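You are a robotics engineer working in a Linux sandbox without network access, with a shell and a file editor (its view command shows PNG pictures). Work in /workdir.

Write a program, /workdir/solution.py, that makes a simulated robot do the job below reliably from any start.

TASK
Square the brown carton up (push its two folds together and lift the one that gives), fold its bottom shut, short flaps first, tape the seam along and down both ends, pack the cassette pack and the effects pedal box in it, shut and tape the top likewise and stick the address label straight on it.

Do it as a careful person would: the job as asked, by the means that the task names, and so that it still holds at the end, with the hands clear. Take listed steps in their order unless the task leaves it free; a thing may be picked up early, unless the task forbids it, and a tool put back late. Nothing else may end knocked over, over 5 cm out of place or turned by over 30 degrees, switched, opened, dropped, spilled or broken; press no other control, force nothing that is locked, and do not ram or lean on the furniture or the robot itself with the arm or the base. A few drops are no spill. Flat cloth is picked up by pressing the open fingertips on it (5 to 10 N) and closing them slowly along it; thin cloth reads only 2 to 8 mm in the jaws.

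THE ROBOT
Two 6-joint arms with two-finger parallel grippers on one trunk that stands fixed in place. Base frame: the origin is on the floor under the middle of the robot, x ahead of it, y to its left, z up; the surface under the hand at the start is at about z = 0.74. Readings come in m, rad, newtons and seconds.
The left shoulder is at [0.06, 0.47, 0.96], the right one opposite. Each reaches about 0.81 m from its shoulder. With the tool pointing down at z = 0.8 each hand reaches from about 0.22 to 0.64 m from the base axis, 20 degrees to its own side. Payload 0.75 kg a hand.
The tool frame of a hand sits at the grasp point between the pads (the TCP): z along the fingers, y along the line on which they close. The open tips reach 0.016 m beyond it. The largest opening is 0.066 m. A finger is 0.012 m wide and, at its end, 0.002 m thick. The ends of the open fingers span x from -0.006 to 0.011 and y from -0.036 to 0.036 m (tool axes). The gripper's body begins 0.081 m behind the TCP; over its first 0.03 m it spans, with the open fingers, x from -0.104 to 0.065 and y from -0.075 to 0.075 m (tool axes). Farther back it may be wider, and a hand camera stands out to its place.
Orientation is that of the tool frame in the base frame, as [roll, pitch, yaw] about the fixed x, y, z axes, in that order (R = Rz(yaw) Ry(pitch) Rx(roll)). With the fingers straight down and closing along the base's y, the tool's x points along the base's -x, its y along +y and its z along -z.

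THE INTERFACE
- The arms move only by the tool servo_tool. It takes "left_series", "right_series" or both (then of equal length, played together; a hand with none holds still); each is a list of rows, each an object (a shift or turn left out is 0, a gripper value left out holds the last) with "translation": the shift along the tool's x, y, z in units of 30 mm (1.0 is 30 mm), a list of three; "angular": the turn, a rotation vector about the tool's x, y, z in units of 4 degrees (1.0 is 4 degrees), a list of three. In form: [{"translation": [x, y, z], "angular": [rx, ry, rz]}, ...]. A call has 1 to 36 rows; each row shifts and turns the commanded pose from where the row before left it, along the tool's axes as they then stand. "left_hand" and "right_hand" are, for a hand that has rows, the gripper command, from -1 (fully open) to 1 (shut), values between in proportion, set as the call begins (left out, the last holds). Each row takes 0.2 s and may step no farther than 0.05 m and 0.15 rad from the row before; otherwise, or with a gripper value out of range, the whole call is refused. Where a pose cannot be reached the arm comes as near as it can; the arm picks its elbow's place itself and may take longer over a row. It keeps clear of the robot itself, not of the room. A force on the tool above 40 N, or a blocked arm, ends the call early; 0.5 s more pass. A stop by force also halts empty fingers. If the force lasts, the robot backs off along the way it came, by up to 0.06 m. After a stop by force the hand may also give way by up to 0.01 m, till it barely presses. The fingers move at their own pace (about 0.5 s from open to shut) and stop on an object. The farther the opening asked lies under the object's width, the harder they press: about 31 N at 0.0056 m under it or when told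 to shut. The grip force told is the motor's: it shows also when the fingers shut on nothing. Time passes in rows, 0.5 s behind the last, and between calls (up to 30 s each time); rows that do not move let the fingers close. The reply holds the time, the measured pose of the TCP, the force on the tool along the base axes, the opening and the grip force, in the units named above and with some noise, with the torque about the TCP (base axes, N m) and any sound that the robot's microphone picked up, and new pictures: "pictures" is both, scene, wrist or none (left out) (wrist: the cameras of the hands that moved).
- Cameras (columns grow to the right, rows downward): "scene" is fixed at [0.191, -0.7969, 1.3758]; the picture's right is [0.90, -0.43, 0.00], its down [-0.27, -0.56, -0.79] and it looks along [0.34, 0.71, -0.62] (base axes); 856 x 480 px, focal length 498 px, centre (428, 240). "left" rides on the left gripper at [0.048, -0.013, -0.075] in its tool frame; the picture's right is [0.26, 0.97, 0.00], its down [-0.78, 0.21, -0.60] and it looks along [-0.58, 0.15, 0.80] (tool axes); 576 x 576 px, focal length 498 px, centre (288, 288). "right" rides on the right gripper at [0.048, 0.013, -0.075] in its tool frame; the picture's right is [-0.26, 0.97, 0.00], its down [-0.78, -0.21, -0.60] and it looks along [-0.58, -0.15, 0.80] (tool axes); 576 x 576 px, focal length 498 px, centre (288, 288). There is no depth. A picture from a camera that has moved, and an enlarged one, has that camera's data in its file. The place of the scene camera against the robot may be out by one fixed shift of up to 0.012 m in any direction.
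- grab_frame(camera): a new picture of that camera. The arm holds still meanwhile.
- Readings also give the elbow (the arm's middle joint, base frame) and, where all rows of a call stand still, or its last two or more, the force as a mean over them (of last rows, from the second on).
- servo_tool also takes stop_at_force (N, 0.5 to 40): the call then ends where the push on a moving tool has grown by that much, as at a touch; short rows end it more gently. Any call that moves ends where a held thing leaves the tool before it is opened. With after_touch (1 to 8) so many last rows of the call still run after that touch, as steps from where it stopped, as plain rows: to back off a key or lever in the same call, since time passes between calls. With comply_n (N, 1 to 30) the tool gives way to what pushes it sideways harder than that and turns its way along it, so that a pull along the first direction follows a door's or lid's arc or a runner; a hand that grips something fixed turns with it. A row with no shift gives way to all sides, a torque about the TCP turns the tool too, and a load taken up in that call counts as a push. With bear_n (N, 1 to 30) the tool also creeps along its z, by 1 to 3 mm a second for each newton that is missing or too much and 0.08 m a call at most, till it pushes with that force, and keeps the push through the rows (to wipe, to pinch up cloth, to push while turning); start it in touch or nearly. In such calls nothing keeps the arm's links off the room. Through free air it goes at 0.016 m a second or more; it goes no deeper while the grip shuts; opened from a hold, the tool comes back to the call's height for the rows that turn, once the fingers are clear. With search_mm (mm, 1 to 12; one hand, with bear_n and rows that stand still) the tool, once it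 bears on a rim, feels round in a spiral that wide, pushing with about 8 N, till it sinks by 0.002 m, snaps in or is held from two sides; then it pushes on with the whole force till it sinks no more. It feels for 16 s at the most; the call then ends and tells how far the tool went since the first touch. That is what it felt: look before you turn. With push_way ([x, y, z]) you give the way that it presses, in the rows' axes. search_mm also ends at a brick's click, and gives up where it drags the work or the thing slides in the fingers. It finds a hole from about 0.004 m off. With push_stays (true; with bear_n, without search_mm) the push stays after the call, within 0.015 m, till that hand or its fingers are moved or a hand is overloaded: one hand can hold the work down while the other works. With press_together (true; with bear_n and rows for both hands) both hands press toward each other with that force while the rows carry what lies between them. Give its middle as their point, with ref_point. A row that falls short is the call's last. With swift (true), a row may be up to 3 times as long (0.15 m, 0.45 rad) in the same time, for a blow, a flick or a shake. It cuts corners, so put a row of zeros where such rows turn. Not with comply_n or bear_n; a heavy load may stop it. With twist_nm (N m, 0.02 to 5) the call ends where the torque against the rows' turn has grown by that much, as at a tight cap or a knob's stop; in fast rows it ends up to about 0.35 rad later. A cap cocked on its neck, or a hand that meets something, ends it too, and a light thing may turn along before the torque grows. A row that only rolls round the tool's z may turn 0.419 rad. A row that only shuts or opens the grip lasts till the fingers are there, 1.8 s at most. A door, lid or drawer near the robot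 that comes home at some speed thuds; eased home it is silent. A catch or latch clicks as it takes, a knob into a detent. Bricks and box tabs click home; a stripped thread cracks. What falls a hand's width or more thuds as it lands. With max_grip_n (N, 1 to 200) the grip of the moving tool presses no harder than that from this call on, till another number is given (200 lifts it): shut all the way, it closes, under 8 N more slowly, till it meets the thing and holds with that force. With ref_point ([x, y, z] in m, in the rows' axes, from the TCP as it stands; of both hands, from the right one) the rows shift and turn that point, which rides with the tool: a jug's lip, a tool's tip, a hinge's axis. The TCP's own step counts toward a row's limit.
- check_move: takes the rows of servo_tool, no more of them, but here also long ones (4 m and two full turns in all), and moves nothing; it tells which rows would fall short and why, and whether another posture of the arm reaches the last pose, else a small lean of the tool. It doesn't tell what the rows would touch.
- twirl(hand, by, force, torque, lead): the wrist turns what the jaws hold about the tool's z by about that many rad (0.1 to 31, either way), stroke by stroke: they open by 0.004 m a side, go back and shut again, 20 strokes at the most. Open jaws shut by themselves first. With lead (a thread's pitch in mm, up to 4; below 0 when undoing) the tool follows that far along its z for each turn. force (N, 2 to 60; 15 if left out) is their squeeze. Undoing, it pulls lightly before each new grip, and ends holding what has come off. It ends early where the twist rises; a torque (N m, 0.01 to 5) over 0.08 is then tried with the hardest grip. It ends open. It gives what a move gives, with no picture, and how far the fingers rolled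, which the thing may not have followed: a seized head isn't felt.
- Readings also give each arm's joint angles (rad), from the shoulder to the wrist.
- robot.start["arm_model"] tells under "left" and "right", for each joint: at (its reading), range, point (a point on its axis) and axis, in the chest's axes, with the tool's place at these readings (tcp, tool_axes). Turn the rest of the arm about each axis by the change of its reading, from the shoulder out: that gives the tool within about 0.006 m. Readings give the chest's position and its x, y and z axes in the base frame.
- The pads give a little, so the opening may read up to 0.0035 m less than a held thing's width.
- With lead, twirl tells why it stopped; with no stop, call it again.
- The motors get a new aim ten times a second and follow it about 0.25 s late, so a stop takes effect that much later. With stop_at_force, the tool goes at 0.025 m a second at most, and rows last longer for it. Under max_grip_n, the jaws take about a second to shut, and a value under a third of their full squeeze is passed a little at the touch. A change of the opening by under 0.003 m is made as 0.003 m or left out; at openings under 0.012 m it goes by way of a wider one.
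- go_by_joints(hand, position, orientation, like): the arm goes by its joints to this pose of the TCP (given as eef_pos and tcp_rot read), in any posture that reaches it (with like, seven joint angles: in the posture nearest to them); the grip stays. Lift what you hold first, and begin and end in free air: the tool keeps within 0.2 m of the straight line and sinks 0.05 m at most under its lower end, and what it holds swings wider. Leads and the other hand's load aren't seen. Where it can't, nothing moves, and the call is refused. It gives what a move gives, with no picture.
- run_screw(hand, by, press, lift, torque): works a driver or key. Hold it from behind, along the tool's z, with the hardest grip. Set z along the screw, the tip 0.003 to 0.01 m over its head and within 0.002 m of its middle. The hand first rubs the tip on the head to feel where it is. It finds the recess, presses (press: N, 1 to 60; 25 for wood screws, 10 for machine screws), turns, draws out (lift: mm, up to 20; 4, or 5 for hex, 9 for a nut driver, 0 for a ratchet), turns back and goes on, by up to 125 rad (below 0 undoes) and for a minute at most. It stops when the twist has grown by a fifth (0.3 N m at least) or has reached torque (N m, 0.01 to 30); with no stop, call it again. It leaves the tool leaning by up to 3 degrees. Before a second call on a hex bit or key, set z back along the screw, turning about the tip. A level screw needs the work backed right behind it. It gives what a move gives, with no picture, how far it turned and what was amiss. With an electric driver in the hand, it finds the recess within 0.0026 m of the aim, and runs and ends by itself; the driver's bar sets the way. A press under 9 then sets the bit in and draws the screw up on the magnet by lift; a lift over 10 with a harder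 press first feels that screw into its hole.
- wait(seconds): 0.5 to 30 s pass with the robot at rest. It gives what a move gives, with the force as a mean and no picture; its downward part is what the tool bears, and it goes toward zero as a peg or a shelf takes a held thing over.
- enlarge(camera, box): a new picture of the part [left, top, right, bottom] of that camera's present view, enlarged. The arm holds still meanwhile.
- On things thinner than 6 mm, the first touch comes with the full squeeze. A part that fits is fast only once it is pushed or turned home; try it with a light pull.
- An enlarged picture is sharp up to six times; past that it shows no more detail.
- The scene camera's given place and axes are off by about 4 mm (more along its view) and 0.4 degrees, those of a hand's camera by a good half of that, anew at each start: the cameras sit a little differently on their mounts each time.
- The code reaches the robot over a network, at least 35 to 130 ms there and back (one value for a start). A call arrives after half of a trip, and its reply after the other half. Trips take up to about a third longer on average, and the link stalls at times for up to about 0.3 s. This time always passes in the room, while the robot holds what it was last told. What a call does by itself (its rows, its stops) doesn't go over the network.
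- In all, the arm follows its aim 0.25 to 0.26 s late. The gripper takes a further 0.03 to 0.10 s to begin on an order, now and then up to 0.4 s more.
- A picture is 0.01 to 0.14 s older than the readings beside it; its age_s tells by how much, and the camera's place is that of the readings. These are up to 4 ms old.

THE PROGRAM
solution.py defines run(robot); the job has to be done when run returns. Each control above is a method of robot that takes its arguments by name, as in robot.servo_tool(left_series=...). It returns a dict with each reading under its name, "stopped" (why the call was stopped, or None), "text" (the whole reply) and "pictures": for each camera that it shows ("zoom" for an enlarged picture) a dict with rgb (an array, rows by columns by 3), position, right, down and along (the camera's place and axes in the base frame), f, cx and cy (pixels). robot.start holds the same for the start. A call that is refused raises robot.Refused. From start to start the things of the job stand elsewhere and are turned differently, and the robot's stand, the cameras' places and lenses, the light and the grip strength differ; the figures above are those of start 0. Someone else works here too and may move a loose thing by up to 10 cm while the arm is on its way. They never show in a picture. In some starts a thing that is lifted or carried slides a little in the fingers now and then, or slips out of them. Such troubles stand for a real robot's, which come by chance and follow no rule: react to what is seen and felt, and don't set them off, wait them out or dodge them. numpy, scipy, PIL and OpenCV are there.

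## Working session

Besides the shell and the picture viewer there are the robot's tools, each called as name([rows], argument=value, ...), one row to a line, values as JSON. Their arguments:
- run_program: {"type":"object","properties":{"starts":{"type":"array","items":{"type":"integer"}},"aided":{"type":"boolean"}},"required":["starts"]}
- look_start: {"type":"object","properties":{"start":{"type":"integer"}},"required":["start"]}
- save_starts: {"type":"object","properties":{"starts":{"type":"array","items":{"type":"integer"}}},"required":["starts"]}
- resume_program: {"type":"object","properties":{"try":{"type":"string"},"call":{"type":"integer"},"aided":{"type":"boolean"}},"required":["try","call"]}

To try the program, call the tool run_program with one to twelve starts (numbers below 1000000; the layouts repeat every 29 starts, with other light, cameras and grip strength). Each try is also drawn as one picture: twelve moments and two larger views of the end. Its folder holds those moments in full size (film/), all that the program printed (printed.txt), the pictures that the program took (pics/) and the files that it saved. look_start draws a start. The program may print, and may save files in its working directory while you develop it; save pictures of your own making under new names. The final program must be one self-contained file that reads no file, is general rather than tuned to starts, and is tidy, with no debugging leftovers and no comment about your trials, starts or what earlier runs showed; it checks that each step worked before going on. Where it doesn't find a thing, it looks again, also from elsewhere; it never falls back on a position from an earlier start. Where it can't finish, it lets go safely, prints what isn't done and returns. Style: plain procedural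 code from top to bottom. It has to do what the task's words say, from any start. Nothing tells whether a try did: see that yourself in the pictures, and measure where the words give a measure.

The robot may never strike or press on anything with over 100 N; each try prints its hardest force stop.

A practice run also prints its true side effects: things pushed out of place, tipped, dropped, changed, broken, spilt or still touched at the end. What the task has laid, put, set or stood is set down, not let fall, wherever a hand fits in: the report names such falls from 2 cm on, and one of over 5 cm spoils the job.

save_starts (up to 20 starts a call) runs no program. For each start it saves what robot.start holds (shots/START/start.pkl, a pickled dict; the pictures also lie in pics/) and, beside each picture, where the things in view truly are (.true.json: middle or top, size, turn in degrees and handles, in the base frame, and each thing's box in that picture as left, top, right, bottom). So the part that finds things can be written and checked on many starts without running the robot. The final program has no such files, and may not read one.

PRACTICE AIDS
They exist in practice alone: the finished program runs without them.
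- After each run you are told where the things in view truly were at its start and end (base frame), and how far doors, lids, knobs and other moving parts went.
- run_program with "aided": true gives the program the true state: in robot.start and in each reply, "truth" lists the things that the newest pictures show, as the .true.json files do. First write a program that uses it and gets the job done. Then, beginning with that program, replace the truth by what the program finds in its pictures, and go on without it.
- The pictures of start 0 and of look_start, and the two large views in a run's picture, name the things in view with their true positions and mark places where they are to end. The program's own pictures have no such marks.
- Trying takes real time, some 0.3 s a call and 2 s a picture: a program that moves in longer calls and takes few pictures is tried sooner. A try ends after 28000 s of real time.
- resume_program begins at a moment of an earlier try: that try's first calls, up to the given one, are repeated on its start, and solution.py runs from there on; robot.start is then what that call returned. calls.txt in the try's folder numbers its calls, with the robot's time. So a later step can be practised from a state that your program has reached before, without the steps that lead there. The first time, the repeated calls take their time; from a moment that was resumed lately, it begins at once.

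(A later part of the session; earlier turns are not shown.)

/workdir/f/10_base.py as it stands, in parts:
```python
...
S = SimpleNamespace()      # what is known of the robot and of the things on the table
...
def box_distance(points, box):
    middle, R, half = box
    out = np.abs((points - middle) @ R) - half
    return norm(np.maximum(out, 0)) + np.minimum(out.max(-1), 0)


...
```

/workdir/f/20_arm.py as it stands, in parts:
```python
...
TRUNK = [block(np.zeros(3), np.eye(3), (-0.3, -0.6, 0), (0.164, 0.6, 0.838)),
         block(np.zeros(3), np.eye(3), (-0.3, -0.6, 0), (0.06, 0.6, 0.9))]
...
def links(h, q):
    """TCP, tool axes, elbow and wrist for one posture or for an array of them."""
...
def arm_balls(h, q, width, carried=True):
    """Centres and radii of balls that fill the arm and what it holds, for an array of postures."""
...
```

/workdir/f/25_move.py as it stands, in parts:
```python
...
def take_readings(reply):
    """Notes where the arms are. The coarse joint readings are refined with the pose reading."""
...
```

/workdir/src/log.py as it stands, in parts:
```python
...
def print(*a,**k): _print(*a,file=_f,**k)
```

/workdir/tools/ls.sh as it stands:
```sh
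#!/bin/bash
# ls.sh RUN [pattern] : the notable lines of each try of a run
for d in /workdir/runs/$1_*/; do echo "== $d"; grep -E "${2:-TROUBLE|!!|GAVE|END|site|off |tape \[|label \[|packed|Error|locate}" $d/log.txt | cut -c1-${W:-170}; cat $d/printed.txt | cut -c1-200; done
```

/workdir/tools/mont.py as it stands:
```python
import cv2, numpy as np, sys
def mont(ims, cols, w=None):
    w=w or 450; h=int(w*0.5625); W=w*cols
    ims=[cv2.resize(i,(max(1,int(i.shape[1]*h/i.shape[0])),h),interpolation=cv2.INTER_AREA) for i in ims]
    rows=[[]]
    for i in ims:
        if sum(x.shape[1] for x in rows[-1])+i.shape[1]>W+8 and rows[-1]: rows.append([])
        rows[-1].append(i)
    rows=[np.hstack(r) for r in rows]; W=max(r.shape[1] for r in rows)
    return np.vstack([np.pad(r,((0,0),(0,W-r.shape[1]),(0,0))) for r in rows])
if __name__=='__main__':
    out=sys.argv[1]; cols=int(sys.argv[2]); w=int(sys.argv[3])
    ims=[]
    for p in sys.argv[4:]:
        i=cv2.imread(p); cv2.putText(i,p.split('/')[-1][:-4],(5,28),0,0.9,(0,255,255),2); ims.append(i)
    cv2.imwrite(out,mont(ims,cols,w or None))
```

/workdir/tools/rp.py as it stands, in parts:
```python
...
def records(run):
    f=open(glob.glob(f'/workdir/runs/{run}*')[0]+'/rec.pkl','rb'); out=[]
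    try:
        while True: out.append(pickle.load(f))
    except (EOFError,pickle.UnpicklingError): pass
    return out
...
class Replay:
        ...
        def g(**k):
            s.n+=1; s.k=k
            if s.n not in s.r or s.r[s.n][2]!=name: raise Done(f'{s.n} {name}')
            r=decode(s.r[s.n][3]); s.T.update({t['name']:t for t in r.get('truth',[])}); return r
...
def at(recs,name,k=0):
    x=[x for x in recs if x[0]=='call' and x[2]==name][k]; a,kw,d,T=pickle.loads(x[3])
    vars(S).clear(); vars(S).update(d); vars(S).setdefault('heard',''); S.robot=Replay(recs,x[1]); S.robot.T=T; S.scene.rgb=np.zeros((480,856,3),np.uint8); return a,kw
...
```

run_program(starts=[20,16,1,13], aided=true)

```text
start 20: the program ran to its end; ended at 1064 s after 667 calls; force stops 3, the hardest at 40 N; side effects: none; picture: runs/106_start20/film.png
truly, at the start (base frame, m): brown carton middle [0.41, -0.121, 0.742], turned -75.0 degrees; cassette pack middle [0.416, 0.067, 0.775], turned -4.0 degrees; brown carton inside top [0.367, -0.133, 0.818], turned -75.0 degrees; effects pedal box middle [0.382, 0.193, 0.764], turned 47.0 degrees; address label middle [0.561, 0.03, 0.815], turned -85.0 degrees; brown carton back bottom flap middle [0.363, -0.289, 0.751], turned to 0.0 degrees (shut 90.0, open 0.0); brown carton back wall middle [0.449, -0.266, 0.751], turned to 178.0 degrees (shut 90.0, open 0.0); brown carton front bottom flap middle [0.324, -0.144, 0.742], turned to 0.0 degrees (shut 90.0, open 0.0); brown carton left bottom flap middle [0.32, -0.114, 0.748], turned to 0.0 degrees (shut 90.0, open 0.0); brown carton left wall middle [0.402, -0.092, 0.748], turned to 2.0 degrees (shut 90.0, open 0.0); brown carton back top flap middle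 [0.535, -0.243, 0.751], turned to 0.0 degrees (shut 90.0, open 0.0); brown carton front top flap middle [0.496, -0.098, 0.742], turned to 0.0 degrees (shut 90.0, open 0.0); brown carton left top flap middle [0.484, -0.07, 0.748], turned to 0.0 degrees (shut 90.0, open 0.0); label feeder middle [0.586, 0.032, 0.777], turned -85.0 degrees; red tape gun middle [0.43, -0.551, 0.769], turned 8.0 degrees; carton leaflet middle [0.736, -0.296, 0.873], turned -82.0 degrees
truly, at the end (base frame, m): brown carton middle [0.391, -0.173, 0.792], turned 129.0 degrees; effects pedal box middle [0.491, -0.152, 0.771], turned 36.0 degrees; address label middle [0.561, 0.03, 0.815], turned -85.0 degrees; red tape gun middle [0.434, -0.552, 0.769], turned 8.0 degrees; brown carton left top flap middle [0.518, -0.206, 0.877], turned to 0.0 degrees (shut 90.0, open 0.0); brown carton front top flap middle [0.391, -0.172, 0.881], turned to 1.2 degrees (shut 90.0, open 0.0); brown carton left wall middle [0.518, -0.206, 0.792], turned to 89.7 degrees (shut 90.0, open 0.0); brown carton left bottom flap middle [0.494, -0.177, 0.745], turned to 89.7 degrees (shut 90.0, open 0.0); carton leaflet middle [0.736, -0.296, 0.873], turned -82.0 degrees; brown carton front bottom flap middle [0.42, -0.148, 0.742], turned to 90.0 degrees (shut 90.0, open 0.0); brown carton back top flap middle [0.509, -0.075, 0.881], turned to 0.6 degrees (shut 90.0, open 0.0); brown carton right top flap middle [0.404, -0.067, 0.856], turned to 63.1 degrees (shut 90.0, open 0.0)
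truly, parts that move: brown carton back bottom flap turns from 90 (shut) to 0 (open) degrees: 0 at the start, -1 to 90.4 on the way, 90.1 at the end; brown carton back wall turns from 90 (shut) to 0 (open) degrees: 178 at the start, 46.8 to 178 on the way, 90.3 at the end; brown carton front bottom flap turns from 90 (shut) to 0 (open) degrees: 0 at the start, 0 to 90.3 on the way, 90 at the end; brown carton left bottom flap turns from 90 (shut) to 0 (open) degrees: 0 at the start, 0 to 108.6 on the way, 89.7 at the end; brown carton left wall turns from 90 (shut) to 0 (open) degrees: 2 at the start, 2 to 133.2 on the way, 89.7 at the end; brown carton back top flap turns from 90 (shut) to 0 (open) degrees: 0 at the start, -1 to 1.3 on the way, 0.6 at the end; brown carton front top flap turns from 90 (shut) to 0 (open) degrees: 0 at the start, -0.1 to 5.5 on the way, 1.2 at the end; brown carton left top flap turns from 90 (shut) to 0 (open) degrees: 0 at the start, 0 to 0 on the way, 0 at the end
Trying again, since the cassette pack is not where it was.
Trying again, since the long flaps do not lie flat.
Trying again, since the long flaps do not lie flat.
Trying again, since a move was cut short.
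Trying again, since a move was cut short.
Trying again, since a move was cut short.
Stopped, since a short flap does not stay down. Not done: shutting and taping the top, sticking the label on.

start 16: the program ran to its end; ended at 681 s after 409 calls; force stops 1, the hardest at 40 N; side effects: post carton left is still touched; picture: runs/106_start16/film.png
truly, at the start (base frame, m): brown carton middle [0.531, -0.17, 0.742], turned -121.0 degrees; cassette pack middle [0.603, 0.186, 0.775], turned -106.0 degrees; brown carton inside top [0.493, -0.147, 0.818], turned -121.0 degrees; effects pedal box middle [0.376, 0.123, 0.764], turned 49.0 degrees; address label middle [0.509, 0.039, 0.815], turned -99.0 degrees; brown carton back bottom flap middle [0.377, -0.252, 0.751], turned to 0.0 degrees (shut 90.0, open 0.0); label feeder middle [0.535, 0.035, 0.777], turned -99.0 degrees; brown carton front bottom flap middle [0.455, -0.124, 0.742], turned to 0.0 degrees (shut 90.0, open 0.0); brown carton left bottom flap middle [0.474, -0.101, 0.748], turned to 0.0 degrees (shut 90.0, open 0.0); brown carton back wall middle [0.453, -0.299, 0.751], turned to 178.0 degrees (shut 90.0, open 0.0); brown carton left wall middle [0.547, -0.145, 0.748], turned to 2.0 degrees (shut 90.0, open 0.0); brown carton back top flap middle [0.529, -0.345, 0.751], turned to 0.0 degrees (shut 90.0, open 0.0); brown carton left top flap middle [0.619, -0.189, 0.748], turned to 0.0 degrees (shut 90.0, open 0.0); brown carton front top flap middle [0.607, -0.217, 0.742], turned to 0.0 degrees (shut 90.0, open 0.0)
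truly, at the end (base frame, m): brown carton middle [0.408, -0.253, 0.792], turned 126.0 degrees; cassette pack middle [0.603, 0.186, 0.775], turned -106.0 degrees; brown carton inside top [0.47, -0.208, 0.748], turned 126.0 degrees; effects pedal box middle [0.383, 0.125, 0.764], turned 51.0 degrees; address label middle [0.509, 0.039, 0.815], turned -99.0 degrees; brown carton left wall middle [0.532, -0.292, 0.792], turned to 88.3 degrees (shut 90.0, open 0.0); brown carton left top flap middle [0.532, -0.292, 0.877], turned to 0.0 degrees (shut 90.0, open 0.0); brown carton right wall middle [0.406, -0.12, 0.792], turned to 88.3 degrees (shut 90.0, open 0.0); brown carton left bottom flap middle [0.509, -0.262, 0.746], turned to 89.9 degrees (shut 90.0, open 0.0); brown carton right top flap middle [0.405, -0.12, 0.877], turned to -0.0 degrees (shut 90.0, open 0.0); brown carton right bottom flap middle [0.429, -0.15, 0.751], turned to 97.7 degrees (shut 90.0, open 0.0); brown carton front bottom flap middle [0.439, -0.23, 0.742], turned to 90.2 degrees (shut 90.0, open 0.0); brown carton front top flap middle [0.409, -0.253, 0.881], turned to 0.7 degrees (shut 90.0, open 0.0); brown carton back wall middle [0.53, -0.159, 0.792], turned to 91.7 degrees (shut 90.0, open 0.0); brown carton back bottom flap middle [0.499, -0.181, 0.742], turned to 90.2 degrees (shut 90.0, open 0.0); brown carton back top flap middle [0.529, -0.159, 0.881], turned to 1.2 degrees (shut 90.0, open 0.0)
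truly, parts that move: brown carton back bottom flap turns from 90 (shut) to 0 (open) degrees: 0 at the start, 0 to 90.4 on the way, 90.2 at the end; brown carton front bottom flap turns from 90 (shut) to 0 (open) degrees: 0 at the start, -0.9 to 90.3 on the way, 90.2 at the end; brown carton left bottom flap turns from 90 (shut) to 0 (open) degrees: 0 at the start, 0 to 108.1 on the way, 89.9 at the end; brown carton back wall turns from 90 (shut) to 0 (open) degrees: 178 at the start, 47.5 to 178 on the way, 91.7 at the end; brown carton left wall turns from 90 (shut) to 0 (open) degrees: 2 at the start, 2 to 132.5 on the way, 88.3 at the end; brown carton back top flap turns from 90 (shut) to 0 (open) degrees: 0 at the start, -0.5 to 2.5 on the way, 1.2 at the end; brown carton left top flap turns from 90 (shut) to 0 (open) degrees: 0 at the start, 0 to 0 on the way, 0 at the end; brown carton front top flap turns from 90 (shut) to 0 (open) degrees: 0 at the start, 0 to 2.1 on the way, 0.7 at the end
Trying again, since a move was cut short.
Trying again, since a move was cut short.
Trying again, since a move was cut short.
Stopped, since a move was cut short. Not done: packing the goods, shutting and taping the top, sticking the label on.
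The hands are not clear yet, since a move was cut short.
The hands are not clear yet, since a move was cut short.
The hands are not clear yet, since a move was cut short.

start 1: the program ran to its end; ended at 319 s after 186 calls; force stops 0; side effects: none; picture: runs/106_start1/film.png
truly, at the start (base frame, m): brown carton middle [0.415, -0.232, 0.742], turned -16.0 degrees; cassette pack middle [0.419, -0.006, 0.775], turned 141.0 degrees; brown carton inside top [0.403, -0.275, 0.818], turned -16.0 degrees; effects pedal box middle [0.598, -0.044, 0.764], turned -58.0 degrees; address label middle [0.543, 0.196, 0.815], turned -116.0 degrees; brown carton left bottom flap middle [0.363, -0.306, 0.748], turned to 0.0 degrees (shut 90.0, open 0.0); brown carton front bottom flap middle [0.391, -0.318, 0.742], turned to 0.0 degrees (shut 90.0, open 0.0); brown carton left wall middle [0.386, -0.224, 0.748], turned to 2.0 degrees (shut 90.0, open 0.0); label feeder middle [0.566, 0.185, 0.777], turned -116.0 degrees; brown carton left top flap middle [0.41, -0.142, 0.748], turned to 0.0 degrees (shut 90.0, open 0.0); brown carton back bottom flap middle [0.535, -0.359, 0.751], turned to 0.0 degrees (shut 90.0, open 0.0); brown carton front top flap middle [0.44, -0.147, 0.742], turned to 0.0 degrees (shut 90.0, open 0.0); brown carton back wall middle [0.559, -0.274, 0.751], turned to 178.0 degrees (shut 90.0, open 0.0); red tape gun middle [0.531, -0.491, 0.769], turned 15.0 degrees; brown carton back top flap middle [0.584, -0.188, 0.751], turned to 0.0 degrees (shut 90.0, open 0.0)
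truly, at the end (base frame, m): brown carton middle [0.415, -0.232, 0.742], turned -16.0 degrees; cassette pack middle [0.383, 0.183, 0.775], turned -158.0 degrees; brown carton inside top [0.403, -0.275, 0.818], turned -16.0 degrees; effects pedal box middle [0.338, 0.252, 0.764], turned -152.0 degrees; address label middle [0.543, 0.196, 0.815], turned -116.0 degrees; label feeder middle [0.566, 0.185, 0.777], turned -116.0 degrees; red tape gun middle [0.531, -0.491, 0.769], turned 15.0 degrees; brown carton left bottom flap middle [0.363, -0.306, 0.748], turned to 0.0 degrees (shut 90.0, open 0.0)
truly, parts that move: brown carton left bottom flap turns from 90 (shut) to 0 (open) degrees: 0 at the start, 0 to 0 on the way, 0 at the end; brown carton front bottom flap turns from 90 (shut) to 0 (open) degrees: 0 at the start, 0 to 0 on the way, 0 at the end; brown carton left wall turns from 90 (shut) to 0 (open) degrees: 2 at the start, 2 to 2 on the way, 2 at the end; brown carton left top flap turns from 90 (shut) to 0 (open) degrees: 0 at the start, 0 to 0 on the way, 0 at the end; brown carton back bottom flap turns from 90 (shut) to 0 (open) degrees: 0 at the start, 0 to 0 on the way, 0 at the end; brown carton front top flap turns from 90 (shut) to 0 (open) degrees: 0 at the start, 0 to 0 on the way, 0 at the end; brown carton back wall turns from 90 (shut) to 0 (open) degrees: 178 at the start, 178 to 178 on the way, 178 at the end; brown carton back top flap turns from 90 (shut) to 0 (open) degrees: 0 at the start, 0 to 0 on the way, 0 at the end
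Trying again, since the effects pedal box cannot be moved.
Trying again, since a place is out of reach of the right hand.
Trying again, since a place is out of reach of the right hand.
Stopped, since a place is out of reach of the right hand. Not done: squaring the carton up, shutting and taping the bottom, packing the goods, shutting and taping the top, sticking the label on.

start 13: the program ran to its end; ended at 484 s after 281 calls; force stops 0; side effects: post carton front bottom is still touched; picture: runs/106_start13/film.png
truly, at the start (base frame, m): brown carton middle [0.345, -0.143, 0.742], turned -95.0 degrees; cassette pack middle [0.518, 0.017, 0.775], turned -8.0 degrees; brown carton inside top [0.301, -0.14, 0.818], turned -95.0 degrees; effects pedal box middle [0.327, 0.18, 0.764], turned -27.0 degrees; address label middle [0.47, 0.14, 0.815], turned -90.0 degrees; label feeder middle [0.496, 0.14, 0.777], turned -90.0 degrees; brown carton back wall middle [0.333, -0.293, 0.751], turned to 178.0 degrees (shut 90.0, open 0.0); brown carton back top flap middle [0.421, -0.3, 0.751], turned to 0.0 degrees (shut 90.0, open 0.0); brown carton left wall middle [0.348, -0.113, 0.748], turned to 2.0 degrees (shut 90.0, open 0.0); brown carton back bottom flap middle [0.244, -0.286, 0.751], turned to 0.0 degrees (shut 90.0, open 0.0); brown carton left bottom flap middle [0.263, -0.106, 0.748], turned to 0.0 degrees (shut 90.0, open 0.0); brown carton front top flap middle [0.434, -0.151, 0.742], turned to 0.0 degrees (shut 90.0, open 0.0); brown carton left top flap middle [0.432, -0.12, 0.748], turned to 0.0 degrees (shut 90.0, open 0.0); brown carton front bottom flap middle [0.257, -0.136, 0.742], turned to 0.0 degrees (shut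 90.0, open 0.0); carton leaflet middle [0.734, -0.23, 0.873], turned -90.0 degrees
truly, at the end (base frame, m): brown carton middle [0.402, -0.114, 0.761], turned -110.0 degrees; cassette pack middle [0.5, 0.264, 0.775], turned -2.0 degrees; effects pedal box middle [0.327, 0.18, 0.764], turned -27.0 degrees; address label middle [0.47, 0.14, 0.815], turned -90.0 degrees; brown carton front bottom flap middle [0.319, -0.085, 0.773], turned to 0.8 degrees (shut 90.0, open 0.0); brown carton right bottom flap middle [0.293, -0.199, 0.843], turned to -0.0 degrees (shut 90.0, open 0.0); brown carton back bottom flap middle [0.331, -0.11, 0.924], turned to 0.0 degrees (shut 90.0, open 0.0); brown carton right wall middle [0.373, -0.227, 0.832], turned to 85.3 degrees (shut 90.0, open 0.0); brown carton left bottom flap middle [0.364, 0.002, 0.853], turned to 0.2 degrees (shut 90.0, open 0.0); brown carton back wall middle [0.414, -0.139, 0.913], turned to 94.7 degrees (shut 90.0, open 0.0); brown carton right top flap middle [0.452, -0.255, 0.821], turned to -0.0 degrees (shut 90.0, open 0.0); brown carton left wall middle [0.444, -0.026, 0.842], turned to 85.3 degrees (shut 90.0, open 0.0); brown carton front top flap middle [0.486, -0.143, 0.751], turned to 0.9 degrees (shut 90.0, open 0.0); brown carton back top flap middle [0.498, -0.167, 0.901], turned to 0.0 degrees (shut 90.0, open 0.0); brown carton left top flap middle [0.524, -0.053, 0.831], turned to 0.0 degrees (shut 90.0, open 0.0); red tape gun middle [0.379, -0.586, 0.769], turned 10.0 degrees
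truly, parts that move: brown carton back wall turns from 90 (shut) to 0 (open) degrees: 178 at the start, 45 to 178 on the way, 94.7 at the end; brown carton back top flap turns from 90 (shut) to 0 (open) degrees: 0 at the start, 0 to 0 on the way, 0 at the end; brown carton left wall turns from 90 (shut) to 0 (open) degrees: 2 at the start, 2 to 135 on the way, 85.3 at the end; brown carton back bottom flap turns from 90 (shut) to 0 (open) degrees: 0 at the start, 0 to 0 on the way, 0 at the end; brown carton left bottom flap turns from 90 (shut) to 0 (open) degrees: 0 at the start, 0 to 0.2 on the way, 0.2 at the end; brown carton front top flap turns from 90 (shut) to 0 (open) degrees: 0 at the start, 0 to 0.9 on the way, 0.9 at the end; brown carton left top flap turns from 90 (shut) to 0 (open) degrees: 0 at the start, 0 to 0 on the way, 0 at the end; brown carton front bottom flap turns from 90 (shut) to 0 (open) degrees: 0 at the start, -0.4 to 0.8 on the way, 0.8 at the end
Trying again, since the left arm would not take a posture.
Trying again, since a move was cut short.
Trying again, since a move was cut short.
Stopped, since a move was cut short. Not done: squaring the carton up, shutting and taping the bottom, packing the goods, shutting and taping the top, sticking the label on.
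The hands are not clear yet, since a move was cut short.
The hands are not clear yet, since a move was cut short.
The hands are not clear yet, since a move was cut short.
```

```bash
cd /workdir; tools/ls.sh 106
```

```text
== /workdir/runs/106_start1/
[126]   off [ 0.3  0.   0.4  0.  -1.  -3.6] [-0.   0.4 -0.1  0.7 -1.4  0.3]
[129]  > locate tape gun
[129]  > locate carton
[129]  > locate label
[129]  > locate effects pedal box
[129]  > locate cassette pack
[129] > choose_site
[129]       site [  0.46   -0.135 130.   ] edges 0.26 0.304 car [4.2 2.4 0.2] cas [3.5 0.2 1.1] eff [ 0.6  6.9 -2.2] lab [ 0.3  2.4 -0.2] tap [4.5 3.4 0.9]
[151]     TROUBLE the effects pedal box cannot be moved ['carry:1806']
[176]    TROUBLE a place is out of reach of the right hand ['lay_out:1910', 'reach_for:1742', 'approach:502']
[180]    TROUBLE a place is out of reach of the right hand ['lay_out:1910', 'reach_for:1742', 'approach:502']
[184]    TROUBLE a place is out of reach of the right hand ['lay_out:1910', 'reach_for:1742', 'approach:502']
[186] END cpu 111
Trying again, since the effects pedal box cannot be moved.
Trying again, since a place is out of reach of the right hand.
Trying again, since a place is out of reach of the right hand.
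Stopped, since a place is out of reach of the right hand. Not done: squaring the carton up, shutting and taping the bottom, packing the goods, shutting and taping the top, sticking the label on.
== /workdir/runs/106_start13/
[121]   off [-0.3 -0.1  0.   0.7 -1.   3. ] [ 0.5  0.1 -0.4 -1.4 -0.5  4.8]
[124]  > locate tape gun
[124]  > locate carton
[124]  > locate label
[124]  > locate effects pedal box
[124]  > locate cassette pack
[124] > choose_site
[124]       site [  0.46   -0.135 130.   ] edges 0.192 0.304 car [3.4 0.3 0.2] cas [ 2.4  0.4 -0.3] eff [ 3.9 -0.3  0.7] lab [ 2.9  1.4 -0.5] tap [ 3.9 -1.   0.5]
[185]    TROUBLE the left arm would not take a posture ['pin_lower_flap:1923', 'reach_for:1742', 'approach:505', 'travel:483', 'hop:470', 'hop:470', 'hop:470', 'hop:470',
[261]   !! servo_tool  left hand out of reach, approached as far as the arm can: row 1 (row 1: the arm would meet the robot's body; short by 0.01 m and 0
[261]   TROUBLE a move was cut short ['square_up:1990', 'draw_out:1869', 'move:390', 'play:2467', 'play:383', 'check_stop:356']
[266]   !! servo_tool  left hand out of reach, approached as far as the arm can: row 1 (row 1: the arm would meet the robot's body; short by 0.012 m and 
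[266]   TROUBLE a move was cut short ['let_go:1842', 'draw_out:1869', 'move:390', 'play:2467', 'play:383', 'check_stop:356']
[272]   !! servo_tool  left hand out of reach, approached as far as the arm can: row 1 (row 1: the arm would meet the robot's body; short by 0.011 m and 
[272]   TROUBLE a move was cut short ['let_go:1842', 'draw_out:1869', 'move:390', 'play:2467', 'play:383', 'check_stop:356']
[273]   !! servo_tool  left hand out of reach, approached as far as the arm can: row 3 (row 3: joint 2 at its end (1 is at the shoulder); short by 0.013 
[273]  TROUBLE a move was cut short ['let_go:1832', 'play:2467', 'play:383', 'check_stop:356']
[274]   !! servo_tool  left hand out of reach, approached as far as the arm can: row 1 (row 1: joint 2 at its end (1 is at the shoulder); short by 0.041 
[274]  TROUBLE a move was cut short ['let_go:1832', 'play:2467', 'play:383', 'check_stop:356']
[281]   !! servo_tool  left hand out of reach, approached as far as the arm can: row 1 (row 1: the arm would meet the robot's body; short by 0.011 m and 
[281]  TROUBLE a move was cut short ['let_go:1842', 'draw_out:1869', 'move:390', 'play:2467', 'play:383', 'check_stop:356']
[281] END cpu 107
Trying again, since the left arm would not take a posture.
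Trying again, since a move was cut short.
Trying again, since a move was cut short.
Stopped, since a move was cut short. Not done: squaring the carton up, shutting and taping the bottom, packing the goods, shutting and taping the top, sticking the label on.
The hands are not clear yet, since a move was cut short.
The hands are not clear yet, since a move was cut short.
The hands are not clear yet, since a move was cut short.
== /workdir/runs/106_start16/
[121]   off [ 2.2 -0.1 -0.2 -3.6  2.6  2.1] [-0.5  0.3 -0.4  3.4 -1.6 -1.3]
[124]  > locate tape gun
[124]  > locate carton
[124]  > locate label
[124]  > locate effects pedal box
[124]  > locate cassette pack
[124] > choose_site
[124]       site [  0.44  -0.15 130.  ] edges 0.316 0.312 car [5.  7.8 0.6] cas [-0.1  6.  -0.4] eff [-0.7  4.2  2. ] lab [1.8 5.2 2.1] tap [11.8  7.1  1.4]
[213]   !! servo_tool stopped in row 2 (left hand): the held thing left the tool; the comman
[217]   !! servo_tool stopped in row 1 (left hand): the held thing left the tool; the comman
[219]   !! servo_tool stopped in row 2 (left hand): the held thing left the tool; the comman
[332]   !! servo_tool  heard: rip, snap
[366]        tape [1. 1. 1.]
[385]   !! servo_tool  left hand out of reach, approached as far as the arm can: row 7 (row 7: the arm would meet the robot's body; short by 0.004 m and 
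[385]   TROUBLE a move was cut short ['turn_over:2267', 'play:2467', 'play:383', 'check_stop:356']
[389]   !! servo_tool  left hand out of reach, approached as far as the arm can: row 1 (row 1: the arm would meet the robot's body; short by 0.014 m and 
[389]   TROUBLE a move was cut short ['let_go:1842', 'draw_out:1869', 'move:390', 'play:2467', 'play:383', 'check_stop:356']
[394]   !! servo_tool  left hand out of reach, approached as far as the arm can: row 1 (row 1: the arm would meet the robot's body; short by 0.007 m and 
[394]   TROUBLE a move was cut short ['let_go:1842', 'draw_out:1869', 'move:390', 'play:2467', 'play:383', 'check_stop:356']
[395]   !! servo_tool stopped in row 3 (left hand): the force on the tool passed its limit a
[395]   TROUBLE a move was cut short ['let_go:1832', 'play:2467', 'play:383', 'check_stop:356']
[400]   !! servo_tool  left hand out of reach, approached as far as the arm can: row 3 (row 3: the arm would meet the robot's body; short by 0.009 m and 
[400]  TROUBLE a move was cut short ['let_go:1842', 'draw_out:1869', 'move:390', 'play:2467', 'play:383', 'check_stop:356']
[404]   !! servo_tool  left hand out of reach, approached as far as the arm can: row 1 (row 1: the arm would meet the robot's body; short by 0.018 m and 
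[404]  TROUBLE a move was cut short ['let_go:1842', 'draw_out:1869', 'move:390', 'play:2467', 'play:383', 'check_stop:356']
[409]   !! servo_tool  left hand out of reach, approached as far as the arm can: row 1 (row 1: the arm would meet the robot's body; short by 0.006 m and 
[409]  TROUBLE a move was cut short ['let_go:1842', 'draw_out:1869', 'move:390', 'play:2467', 'play:383', 'check_stop:356']
[409] END cpu 84
Trying again, since a move was cut short.
Trying again, since a move was cut short.
Trying again, since a move was cut short.
Stopped, since a move was cut short. Not done: packing the goods, shutting and taping the top, sticking the label on.
The hands are not clear yet, since a move was cut short.
The hands are not clear yet, since a move was cut short.
The hands are not clear yet, since a move was cut short.
== /workdir/runs/106_start20/
[120]   off [-1.3  0.1 -0.4  4.1  1.   1.2] [ 0.  -0.3  0.1  0.2  0.4 -1.1]
[123]  > locate tape gun
[123]  > locate carton
[123]  > locate label
[123]  > locate effects pedal box
[123]  > locate cassette pack
[123] > choose_site
[123]       site [  0.45   -0.135 130.   ] edges 0.228 0.304 car [-0.7  0.6 -0.4] cas [ 0.6  1.6 -0.4] eff [-0.8  1.   0.3] lab [-0.6  1.2  0. ] tap [ 0.  -2.2 -0.4]
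[128]      TROUBLE the cassette pack is not where it was ['pick:1767', 'reach_for:1748']
[262]   !! servo_tool stopped in row 2 (left hand): the held thing left the tool; the comman
[265]   !! servo_tool stopped in row 1 (left hand): the held thing left the tool; the comman
[268]   !! servo_tool stopped in row 2 (left hand): the held thing left the tool; the comman
[272]   !! servo_tool stopped in row 1 (left hand): the held thing left the tool; the comman
[337]     TROUBLE the long flaps do not lie flat ['hold_shut:2137']
[358]     TROUBLE the long flaps do not lie flat ['hold_shut:2137']
[425]   !! servo_tool  heard: rip, rip, snap
[458]        tape [0.88 1.   1.  ]
[531]        packed 1.0
[577]        packed 1.0
[605]   !! servo_tool stopped in row 12 (left hand): the force on the tool passed its limit 
[605]   TROUBLE a move was cut short ['fold_end_a:2064', 'move:390', 'play:2467', 'play:383', 'check_stop:356']
[610]   !! servo_tool stopped in row 3 (left hand): the force on the tool passed its limit a
[610]   TROUBLE a move was cut short ['let_go:1842', 'draw_out:1869', 'move:390', 'play:2467', 'play:383', 'check_stop:356']
[615]   !! servo_tool stopped in row 3 (left hand): the force on the tool passed its limit a
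[615]   TROUBLE a move was cut short ['let_go:1842', 'draw_out:1869', 'move:390', 'play:2467', 'play:383', 'check_stop:356']
[656]   TROUBLE a short flap does not stay down ['fold_end_a:2072']
[667] END cpu 132
Trying again, since the cassette pack is not where it was.
Trying again, since the long flaps do not lie flat.
Trying again, since the long flaps do not lie flat.
Trying again, since a move was cut short.
Trying again, since a move was cut short.
Trying again, since a move was cut short.
Stopped, since a short flap does not stay down. Not done: shutting and taping the top, sticking the label on.
```

```bash
cd /workdir; cat > /tmp/q.py <<'E'
exec(open('/workdir/tools/rp.py').read())
for run in ('106_start13','106_start16','097_start20','098_start20'):
    recs=records(run); at(recs,'END'); off=dict(S.offset)
    for x in recs:
        if x[0]=='reply' and 'out of reach' in x[3]['text']:
            take_readings(x[3]); q=S.q[LEFT]-off[LEFT]; p,R,e,w=links(LEFT,q)
            c,r=arm_balls(LEFT,q[None],S.width[LEFT],False); g=np.min([box_distance(c[0],b) for b in TRUNK],0)-r; k=g.argmin()
            print(run[-7:],x[1],q.round(2),'tcp',p,'wrist',w,'elb',e,'gap',g.min().round(3),k,c[0,k])
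            if x[1] in(261,385): print([l for l in x[3]['text'].split('\n') if 'out of reach' in l][0][:700])
E
python3 /tmp/q.py; grep -n refused runs/106_start13/verbose.txt | cut -c1-330 | head -8; grep -l check_move exp/* x/* src/* 2>/dev/null
```

```text
start13 261 [-1.34  0.89  1.32 -2.04 -0.49 -0.02] tcp [ 0.283 -0.123  0.785] wrist [ 0.176 -0.028  0.924] elb [0.121 0.207 1.103] gap 0.008 27 [ 0.192 -0.061  0.809]
left hand out of reach, approached as far as the arm can: row 1 (row 1: the arm would meet the robot's body; short by 0.01 m and 0.0 rad)
start13 266 [-1.34  0.88  1.33 -2.03 -0.48 -0.04] tcp [ 0.282 -0.121  0.785] wrist [ 0.175 -0.027  0.924] elb [0.121 0.207 1.104] gap 0.007 27 [ 0.191 -0.06   0.809]
start13 272 [-1.34  0.89  1.33 -2.01 -0.48 -0.06] tcp [ 0.283 -0.121  0.783] wrist [ 0.175 -0.026  0.922] elb [0.121 0.207 1.103] gap 0.007 27 [ 0.191 -0.059  0.807]
start13 273 [-1.28  1.18  0.83 -2.23 -0.5   0.27] tcp [ 0.333 -0.183  0.761] wrist [ 0.223 -0.077  0.89 ] elb [0.146 0.182 1.019] gap 0.04 33 [ 0.223 -0.077  0.89 ]
start13 274 [-1.28  1.19  0.82 -2.24 -0.5   0.28] tcp [ 0.334 -0.184  0.761] wrist [ 0.224 -0.078  0.889] elb [0.146 0.182 1.017] gap 0.041 33 [ 0.223 -0.078  0.89 ]
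start13 281 [-1.35  0.86  1.36 -2.   -0.48 -0.07] tcp [ 0.28  -0.12   0.794] wrist [ 0.172 -0.023  0.931] elb [0.119 0.211 1.112] gap 0.005 27 [ 0.189 -0.057  0.817]
start16 385 [-1.21  0.91  1.79 -0.32 -1.11  0.56] tcp [ 0.324 -0.063  0.818] wrist [0.203 0.095 0.827] elb [0.157 0.215 1.098] gap 0.0 33 [0.202 0.096 0.827]
left hand out of reach, approached as far as the arm can: row 7 (row 7: the arm would meet the robot's body; short by 0.004 m and 0.0 rad)
start16 389 [-1.21  0.92  1.77 -0.33 -1.09  0.57] tcp [ 0.326 -0.068  0.814] wrist [0.205 0.091 0.824] elb [0.158 0.213 1.094] gap 0.003 33 [0.205 0.091 0.824]
start16 394 [-1.2   0.95  1.76 -0.32 -1.09  0.58] tcp [ 0.327 -0.066  0.8  ] wrist [0.206 0.092 0.814] elb [0.16  0.21  1.086] gap 0.001 34 [0.199 0.11  0.855]
start16 400 [-1.21  0.96  1.72 -0.33 -1.08  0.59] tcp [ 0.325 -0.076  0.803] wrist [0.205 0.083 0.814] elb [0.158 0.208 1.083] gap -0.0 34 [0.198 0.102 0.855]
start16 404 [-1.21  0.98  1.68 -0.34 -1.05  0.6 ] tcp [ 0.33  -0.082  0.801] wrist [0.209 0.076 0.812] elb [0.16  0.206 1.078] gap 0.002 34 [0.202 0.096 0.852]
start16 409 [-1.21  0.99  1.66 -0.34 -1.05  0.61] tcp [ 0.333 -0.084  0.8  ] wrist [0.211 0.074 0.811] elb [0.161 0.205 1.075] gap 0.004 34 [0.204 0.093 0.85 ]
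start20 138 [-1.29  0.92  1.28  0.97  0.3   0.25] tcp [ 0.289 -0.142  0.776] wrist [ 0.205 -0.026  0.916] elb [0.137 0.206 1.094] gap -0.002 29 [ 0.182 -0.13   0.862]
start20 162 [-1.28  0.91  1.31  1.02  0.27  0.2 ] tcp [ 0.289 -0.139  0.777] wrist [ 0.206 -0.022  0.916] elb [0.138 0.208 1.096] gap -0.001 29 [ 0.182 -0.125  0.863]
start20 175 [-1.28  0.92  1.29  0.99  0.27  0.23] tcp [ 0.291 -0.141  0.777] wrist [ 0.208 -0.023  0.916] elb [0.139 0.207 1.095] gap -0.0 29 [ 0.184 -0.127  0.863]
start20 188 [-1.28  0.92  1.29  0.97  0.28  0.26] tcp [ 0.292 -0.141  0.777] wrist [ 0.209 -0.024  0.916] elb [0.14  0.207 1.094] gap 0.001 29 [ 0.185 -0.127  0.863]
60:[177]   refused go_by_joints it found no way there; nothing moved
61:[179]   refused go_by_joints it found no way there; nothing moved
62:[181]   refused go_by_joints it found no way there; nothing moved
63:[183]   refused go_by_joints it found no way there; nothing moved
64:[185]   refused go_by_joints it found no way there; nothing moved
exp/e2.py
exp/id2.py
exp/k1.py
x/c2.py
x/pb.py
```

```bash
cd /workdir; python3 tools/mont.py view/a.png 2 800 runs/106_start13/film/$(ls runs/106_start13/film | sed -n 11p) runs/106_start16/film/$(ls runs/106_start16/film | sed -n 11p) $(ls shots/{3,7}/pics/000_scene.png); ls runs/106_start13/film
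```

```text
00_0s.png
01_17s.png
02_41s.png
03_59s.png
04_83s.png
05_105s.png
06_133s.png
07_196s.png
08_268s.png
09_314s.png
10_393s.png
11_484s.png
```

View /workdir/view/a.png

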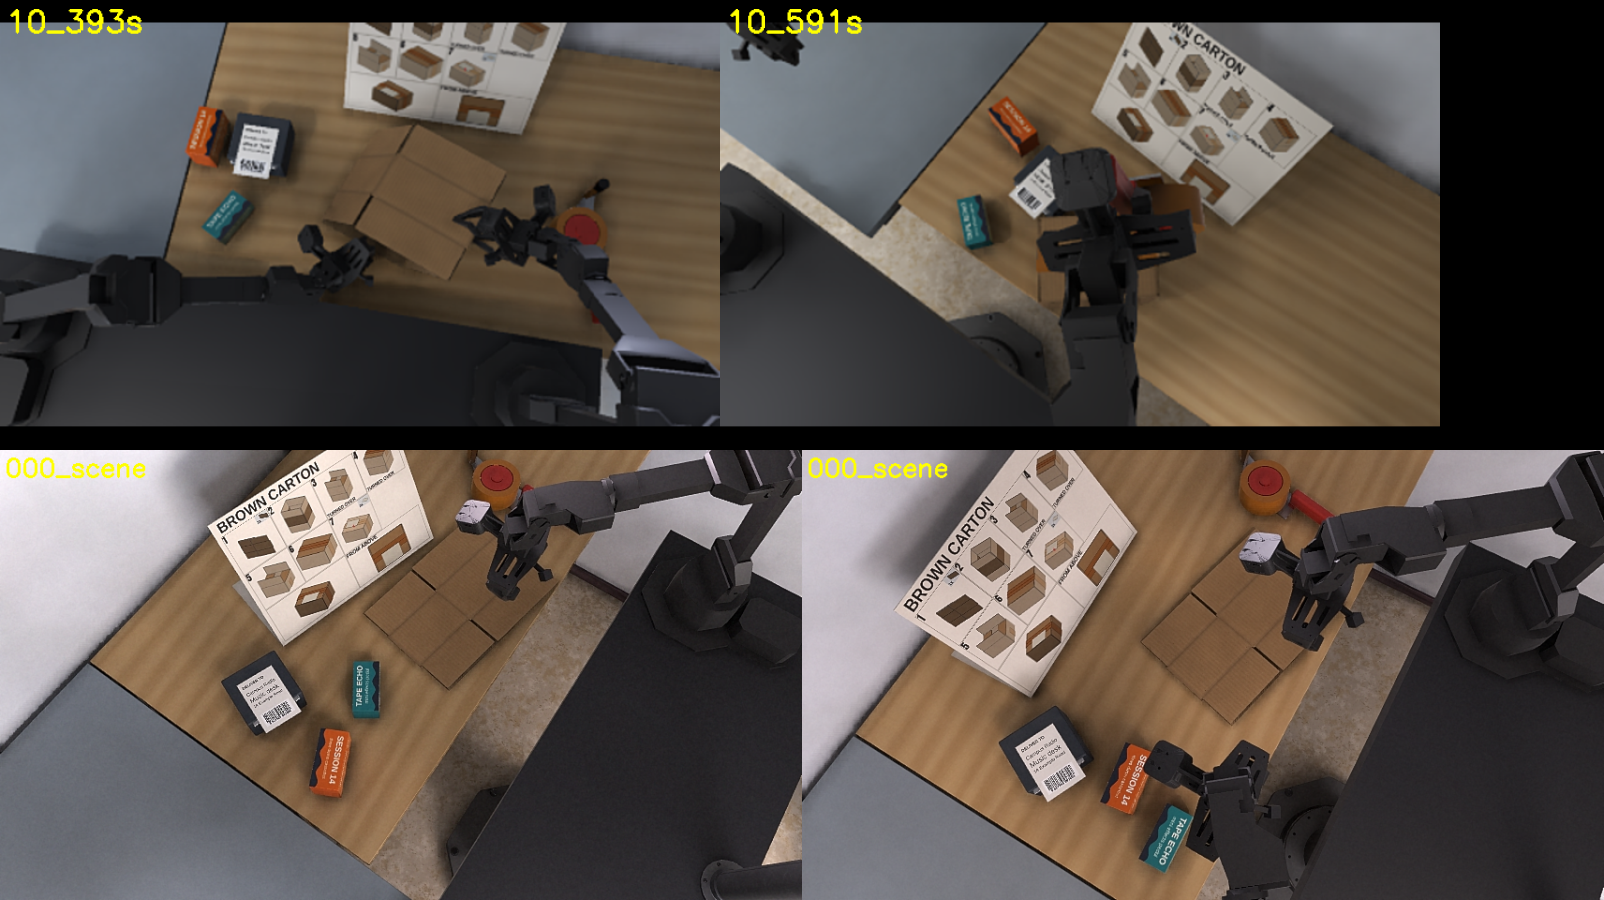

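```bash
cd /workdir; cat x/pb.py; sed -n '/^\[32[0-9]\]/,/^\[385\]/p' runs/106_start20/log.txt | cut -c1-150 | head -50; sed -n '/^\[519\]/,$p' runs/106_start20/log.txt | cut -c1-150 | head -32
```

```text
import re
def dev_run(robot):
    out=[]; S.offset={h:np.zeros(6) for h in HANDS}; rng=np.random.default_rng(1); take_readings(robot.wait(seconds=0.5))
    for h in HANDS:
      n=0
      while n<260:
        side=heading(rng.uniform(100,260)); z=lean(side,rng.uniform(15,95)); R=frame(z,rng.normal(0,1,3)); p=vec(0.42,rng.uniform(-0.3,0.15),rng.uniform(0.75,0.93))
        way=[(p+vec(-0.007*k,0,0),R) for k in range(35)]
        rows0=line(read_pose(h),way[0],0.03,8); q=follow(h,S.q[h],rows0)
        if q is None or np.abs(np.diff(q,axis=0)).max()>0.6: continue
        Q=follow(h,q[-1],way[:20])
        if Q is None: continue
        n+=1; rows=[]; a,Ra=read_pose(h)
        for b,Rb in way: rows.append({'translation':(Ra.T@(b-a)/0.03).tolist(),'angular':(np.degrees(rotvec(Ra.T@Rb))/4).tolist()}); a,Ra=b,Rb
        try: t=robot.rb.check_move(**{h+'_series':rows})['text']
        except robot.Refused as e: t='refused '+str(e)
        out.append((h,q[-1],way,t))
    pickle.dump(out,open('probe.pkl','wb'))
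[326]       carton [ 0.447 -0.131] [130.  -2.  45. 100.  37.  88.] q0.27 err [ 1. -2.] -0 z0.866 tilt90 lw89 f38 l87 b43 r101
[326]  > tape_seam
[326]   > get_ready_to_tape
[326]    > hold_shut
[332]       carton [ 0.447 -0.128] [130.  -2.  43. 101.  38.  87.] q0.31 err [1. 1.] -0 z0.866 tilt90 lw89 f38 l87 b43 r101
[337]       carton [ 0.445 -0.127] [130.  -2.  87. 102.   8.  86.] q0.26 err [-2.  1.] 0 z0.866 tilt90 lw90 f90 l90 b90 r101
[337]     TROUBLE the long flaps do not lie flat ['hold_shut:2137']
[337]   > let_go
[346]   > check_table
[348]       carton [ 0.444 -0.124] [130.  -2.  93. 100.   8.  86.] q0.17 err [0. 3.] 0 z0.866 tilt90 lw90 f50 l87 b51 r101
[348]   > get_ready_to_tape
[348]    > hold_shut
[353]       carton [ 0.445 -0.124] [130.  -3.  93.  99.  13.  86.] q0.19 err [1. 3.] 0 z0.866 tilt90 lw90 f50 l87 b51 r101
[358]       carton [ 0.442 -0.125] [130.  -2.  86.  99.   8.  85.] q0.27 err [-2.  1.] -0 z0.866 tilt90 lw90 f90 l90 b90 r101
[358]     TROUBLE the long flaps do not lie flat ['hold_shut:2137']
[358]   > let_go
[367]   > check_table
[369]       carton [ 0.441 -0.122] [129.  -1.  92. 100.  16.  88.] q0.17 err [-0.  0.] -1 z0.866 tilt90 lw90 f52 l87 b53 r101
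[369]   > get_ready_to_tape
[369]    > hold_shut
[374]       carton [ 0.443 -0.121] [130.  -2.  93. 102.  16.  87.] q0.17 err [1. 2.] 0 z0.866 tilt90 lw90 f52 l87 b53 r101
[381]       carton [ 0.441 -0.122] [130.  -1.  88. 102.  86.  87.] q0.27 err [-1.  1.] 0 z0.866 tilt90 lw90 f90 l90 b90 r101
[381]    > take_gun
[386]       see tape gun [ 0.43 -0.55  8.07] err [-0.3  0.5  0.1] q0.25
[393]       gun psi 39.2 [146.  34. 112.] q0.36 err [-1.  1.  2.]
[398]       gun psi 39.8 [142.  35. 113.] q0.37 err [-3.  2.  3.]
[403]       gun psi 38.3 [145.  35. 111.] q0.27 err [-2.  1.  3.]
[403]   > run_tape
[407]       feel right [-1.2  1.5  0. ] lag [ 0.1 -0.7 -2.5]
[411]       feel right [0.  0.  3.5] lag [-2.  -1.1  0.2]
[424]       feel right [ 0.3 -0.4  0. ] lag [ 1.6  1.8 -1.5]
[425]   !! servo_tool  heard: rip, rip, snap
[431]   > put_gun_back
[433]       gun psi 37.6 [147.  40. 109.] q0.25 err [-2.  1.  2.]
[439]       gun psi 43.1 [139.  35. 122.] q0.36 err [-1.  2.  3.]
[449]       see tape gun [ 0.434 -0.551  8.425] err [0.2 1.5 0.4] q0.25
[452]       carton [ 0.443 -0.124] [129.  -1.  90.  90.  90.  90.] q0.20 err [ 1. -1.] -1 z0.866 tilt90 lw90 f90 l90 b90 r101
[458]        tape [0.88 1.   1.  ]
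[458] > pack_goods
[458]  > turn_over
[459]       carton [ 0.442 -0.123] [130.   0.  90.  90.  90.  90.] q0.22 err [-0.  0.] -0 z0.866 tilt90 lw90 f90 l90 b90 r101
[468]       carton [ 0.443 -0.124] [129.   0.  90.  90.  90.  90.] q0.21 err [ 1. -1.] -1 z0.866 tilt90 lw90 f90 l90 b90 r101
[484]       carton [ 0.454 -0.14 ] [130.  -0.   1.  -0.   1.  -2.] q0.28 err [ 1. -1.] -0 z0.792 tilt90 lw90 f1 l0 b1 r0
[484]  > pack effects pedal box
[485]       see effects  [ 0.381  0.194 47.057] err [-0.8  1.5  0.1] q0.28
[485]   > recentre
[485]   > bring_near effects pedal box
[485]    > carry effects pedal box
[490]       see effects  [ 0.381  0.196 46.92 ] err [-0.6  2.7 -0.1] q0.36
[502]       see effects  [ 0.327  0.103 68.397] err [-0.5  1.8 -0.6] q0.37
[519]       carton [ 0.451 -0.135] [130.  -0.   0.   2.   1.  -3.] q0.23 err [-2.  3.] 0 z0.792 tilt90 lw90 f1 l0 b1 r0
[526]       carton [ 0.454 -0.14 ] [130.  -0.   1.  -0.   1.  -1.] q0.27 err [ 1. -2.] -0 z0.792 tilt90 lw90 f1 l0 b1 r0
[531]        packed 1.0
[531]  > pack cassette pack
[532]       see cassette [ 0.457  0.129 45.889] err [ 0.4  1.5 -0.1] q0.34
[532]   > recentre
[532]   > bring_near cassette pack
[532]    > carry cassette pack
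[539]       see cassette [ 0.458  0.129 46.217] err [0.7 1.8 0.2] q0.30
[552]       see cassette [ 0.384  0.074 35.172] err [0.9 1.1 0.2] q0.31
[560]       see cassette [ 0.383  0.074 34.672] err [-0.5  1.2 -0.3] q0.31
[566]       carton [ 0.455 -0.14 ] [130.  -0.   0.  -1.   4.  -1.] q0.23 err [ 2. -2.] 0 z0.792 tilt90 lw90 f1 l0 b1 r0
[573]       carton [ 0.472 -0.159] [129.  -1.   0.  -0.   1.  -3.] q0.25 err [ 2. -1.] 0 z0.792 tilt90 lw90 f1 l0 b1 r0
[577]        packed 1.0
[577] > shut_and_tape
[577]  > fold_end_a
[577]   > recentre
[581]       carton [ 0.471 -0.158] [130.  -1.  -1.  -0.   2.  -2.] q0.23 err [ 2. -1.] 1 z0.792 tilt90 lw90 f1 l0 b1 r0
[590]       carton [ 0.453 -0.137] [129.  -1.  -0.  -1.   2.  -1.] q0.22 err [ 3. -2.] 0 z0.792 tilt90 lw90 f1 l0 b1 r0
[590]   > brace
[594]       carton [ 0.454 -0.137] [129.  -2.  -1.  -1.   2.  -0.] q0.22 err [ 3. -2.] -0 z0.792 tilt90 lw90 f1 l0 b1 r0
[605]   !! servo_tool stopped in row 12 (left hand): the force on the tool passed its limit 
[605]   TROUBLE a move was cut short ['fold_end_a:2064', 'move:390', 'play:2467', 'play:383', 'check_stop:356']
[605]  > let_go
[610]   !! servo_tool stopped in row 3 (left hand): the force on the tool passed its limit a
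[610]   TROUBLE a move was cut short ['let_go:1842', 'draw_out:1869', 'move:390', 'play:2467', 'play:383', 'check_stop:356']
[610]  > let_go
[615]   !! servo_tool stopped in row 3 (left hand): the force on the tool passed its limit a
[615]   TROUBLE a move was cut short ['let_go:1842', 'draw_out:1869', 'move:390', 'play:2467', 'play:383', 'check_stop:356']
[615]  > let_go
[627]  > check_table
[629]       carton [ 0.448 -0.124] [129.  -1.   0.  -1.   2.  -2.] q0.24 err [ 0. -0.] 0 z0.792 tilt90 lw90 f1 l0 b1 rNone
```

```bash
cd /workdir; cat > /tmp/q.py <<'E'
exec(open('/workdir/tools/rp.py').read())
for run,ns in (('106_start13',(260,261,262,273)),('106_start16',(384,385,386))):
    recs=records(run)
    for x in recs:
        if x[0]=='reply' and x[1] in ns: print(x[1],x[3]['time_s'],x[3]['stopped'],x[3]['left_eef_pos'],[l[:300] for l in x[3]['text'].split('\n') if ': [' not in l and 'truth' not in l and 'truly' not in l and not l.startswith(('left_','right_','time','right j','left j'))][:4])
E
python3 /tmp/q.py; sed -n '/^\[38[3-6]\]/p' runs/106_start16/verbose.txt | cut -c1-160; sed -n '/^\[26[0-2]\]/p' runs/106_start13/verbose.txt | cut -c1-160; ls runs/*/probe.pkl
```

```text
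260 460.8 None [0.2841, -0.1226, 0.7831] []
261 461.6 None [0.2828, -0.1226, 0.7851] ["left hand out of reach, approached as far as the arm can: row 1 (row 1: the arm would meet the robot's body; short by 0.01 m and 0.0 rad)"]
262 462.8 None [0.3011, -0.1396, 0.764] []
273 475.0 None [0.3334, -0.1829, 0.7613] ['left hand out of reach, approached as far as the arm can: row 3 (row 3: joint 2 at its end (1 is at the shoulder); short by 0.013 m and 0.0 rad)']
384 655.6 None [0.3312, -0.071, 0.8219] []
385 657.6 None [0.3236, -0.0633, 0.8183] ["left hand out of reach, approached as far as the arm can: row 7 (row 7: the arm would meet the robot's body; short by 0.004 m and 0.0 rad)"]
386 658.6 None [0.3286, -0.0707, 0.8177] []
[384]     turn_over 2266 l [ 0.358 -0.055  0.814] lag [ 0.2  0.1 -0.9] F [ 6. -8. -0.] [-6. 10.  3.] w 66.1
[384]     turn_over 2266 r [ 0.512 -0.248  0.819] lag [ 3.3  0.1 -1.7] F [-6.  8.  0.] [-1. -6.  2.] w 0.0
[385]   !! servo_tool  left hand out of reach, approached as far as the arm can: row 7 (row 7: the arm would meet the robot's body; short by 0.004 m and 
[385]     turn_over 2267 l [ 0.351 -0.047  0.81 ] lag [-4.8  8.   2.8] F [ 0. -0. -0.] [ 2. -5. -6.] w 66.1
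[385]     turn_over 2267 r [ 0.522 -0.259  0.819] lag [ 5.2 -4.3 -1.3] F [-0.  0.  0.] [-6.  0.  2.] w 0.0
[385]   TROUBLE a move was cut short ['turn_over:2267', 'play:2467', 'play:383', 'check_stop:356']
[385]  > let_go
[386]     let_go 1832 l [ 0.356 -0.055  0.809] lag [-5.1  7.3  0.6] F [0. 0. 0.] [-2.  6.  3.] w 66.1
[260]     square_up 1989 l [ 0.284 -0.122  0.785] lag [-0.9  0.1  1.2] F [0. 0. 0.] [ 1. -8. -3.] w 0.0
[261]   !! servo_tool  left hand out of reach, approached as far as the arm can: row 1 (row 1: the arm would meet the robot's body; short by 0.01 m and 0
[261]     draw_out 1869 l [ 0.283 -0.122  0.787] lag [-18.8  16.3  23.5] F [0. 0. 0.] [ 2. -7. -4.] w 0.0
[261]   TROUBLE a move was cut short ['square_up:1990', 'draw_out:1869', 'move:390', 'play:2467', 'play:383', 'check_stop:356']
[261]  > let_go
[262]     let_go 1832 l [ 0.301 -0.139  0.766] lag [-18.1  17.   21.3] F [0. 0. 0.] [-1.  7.  3.] w 0.0
runs/098_start20/probe.pkl
```

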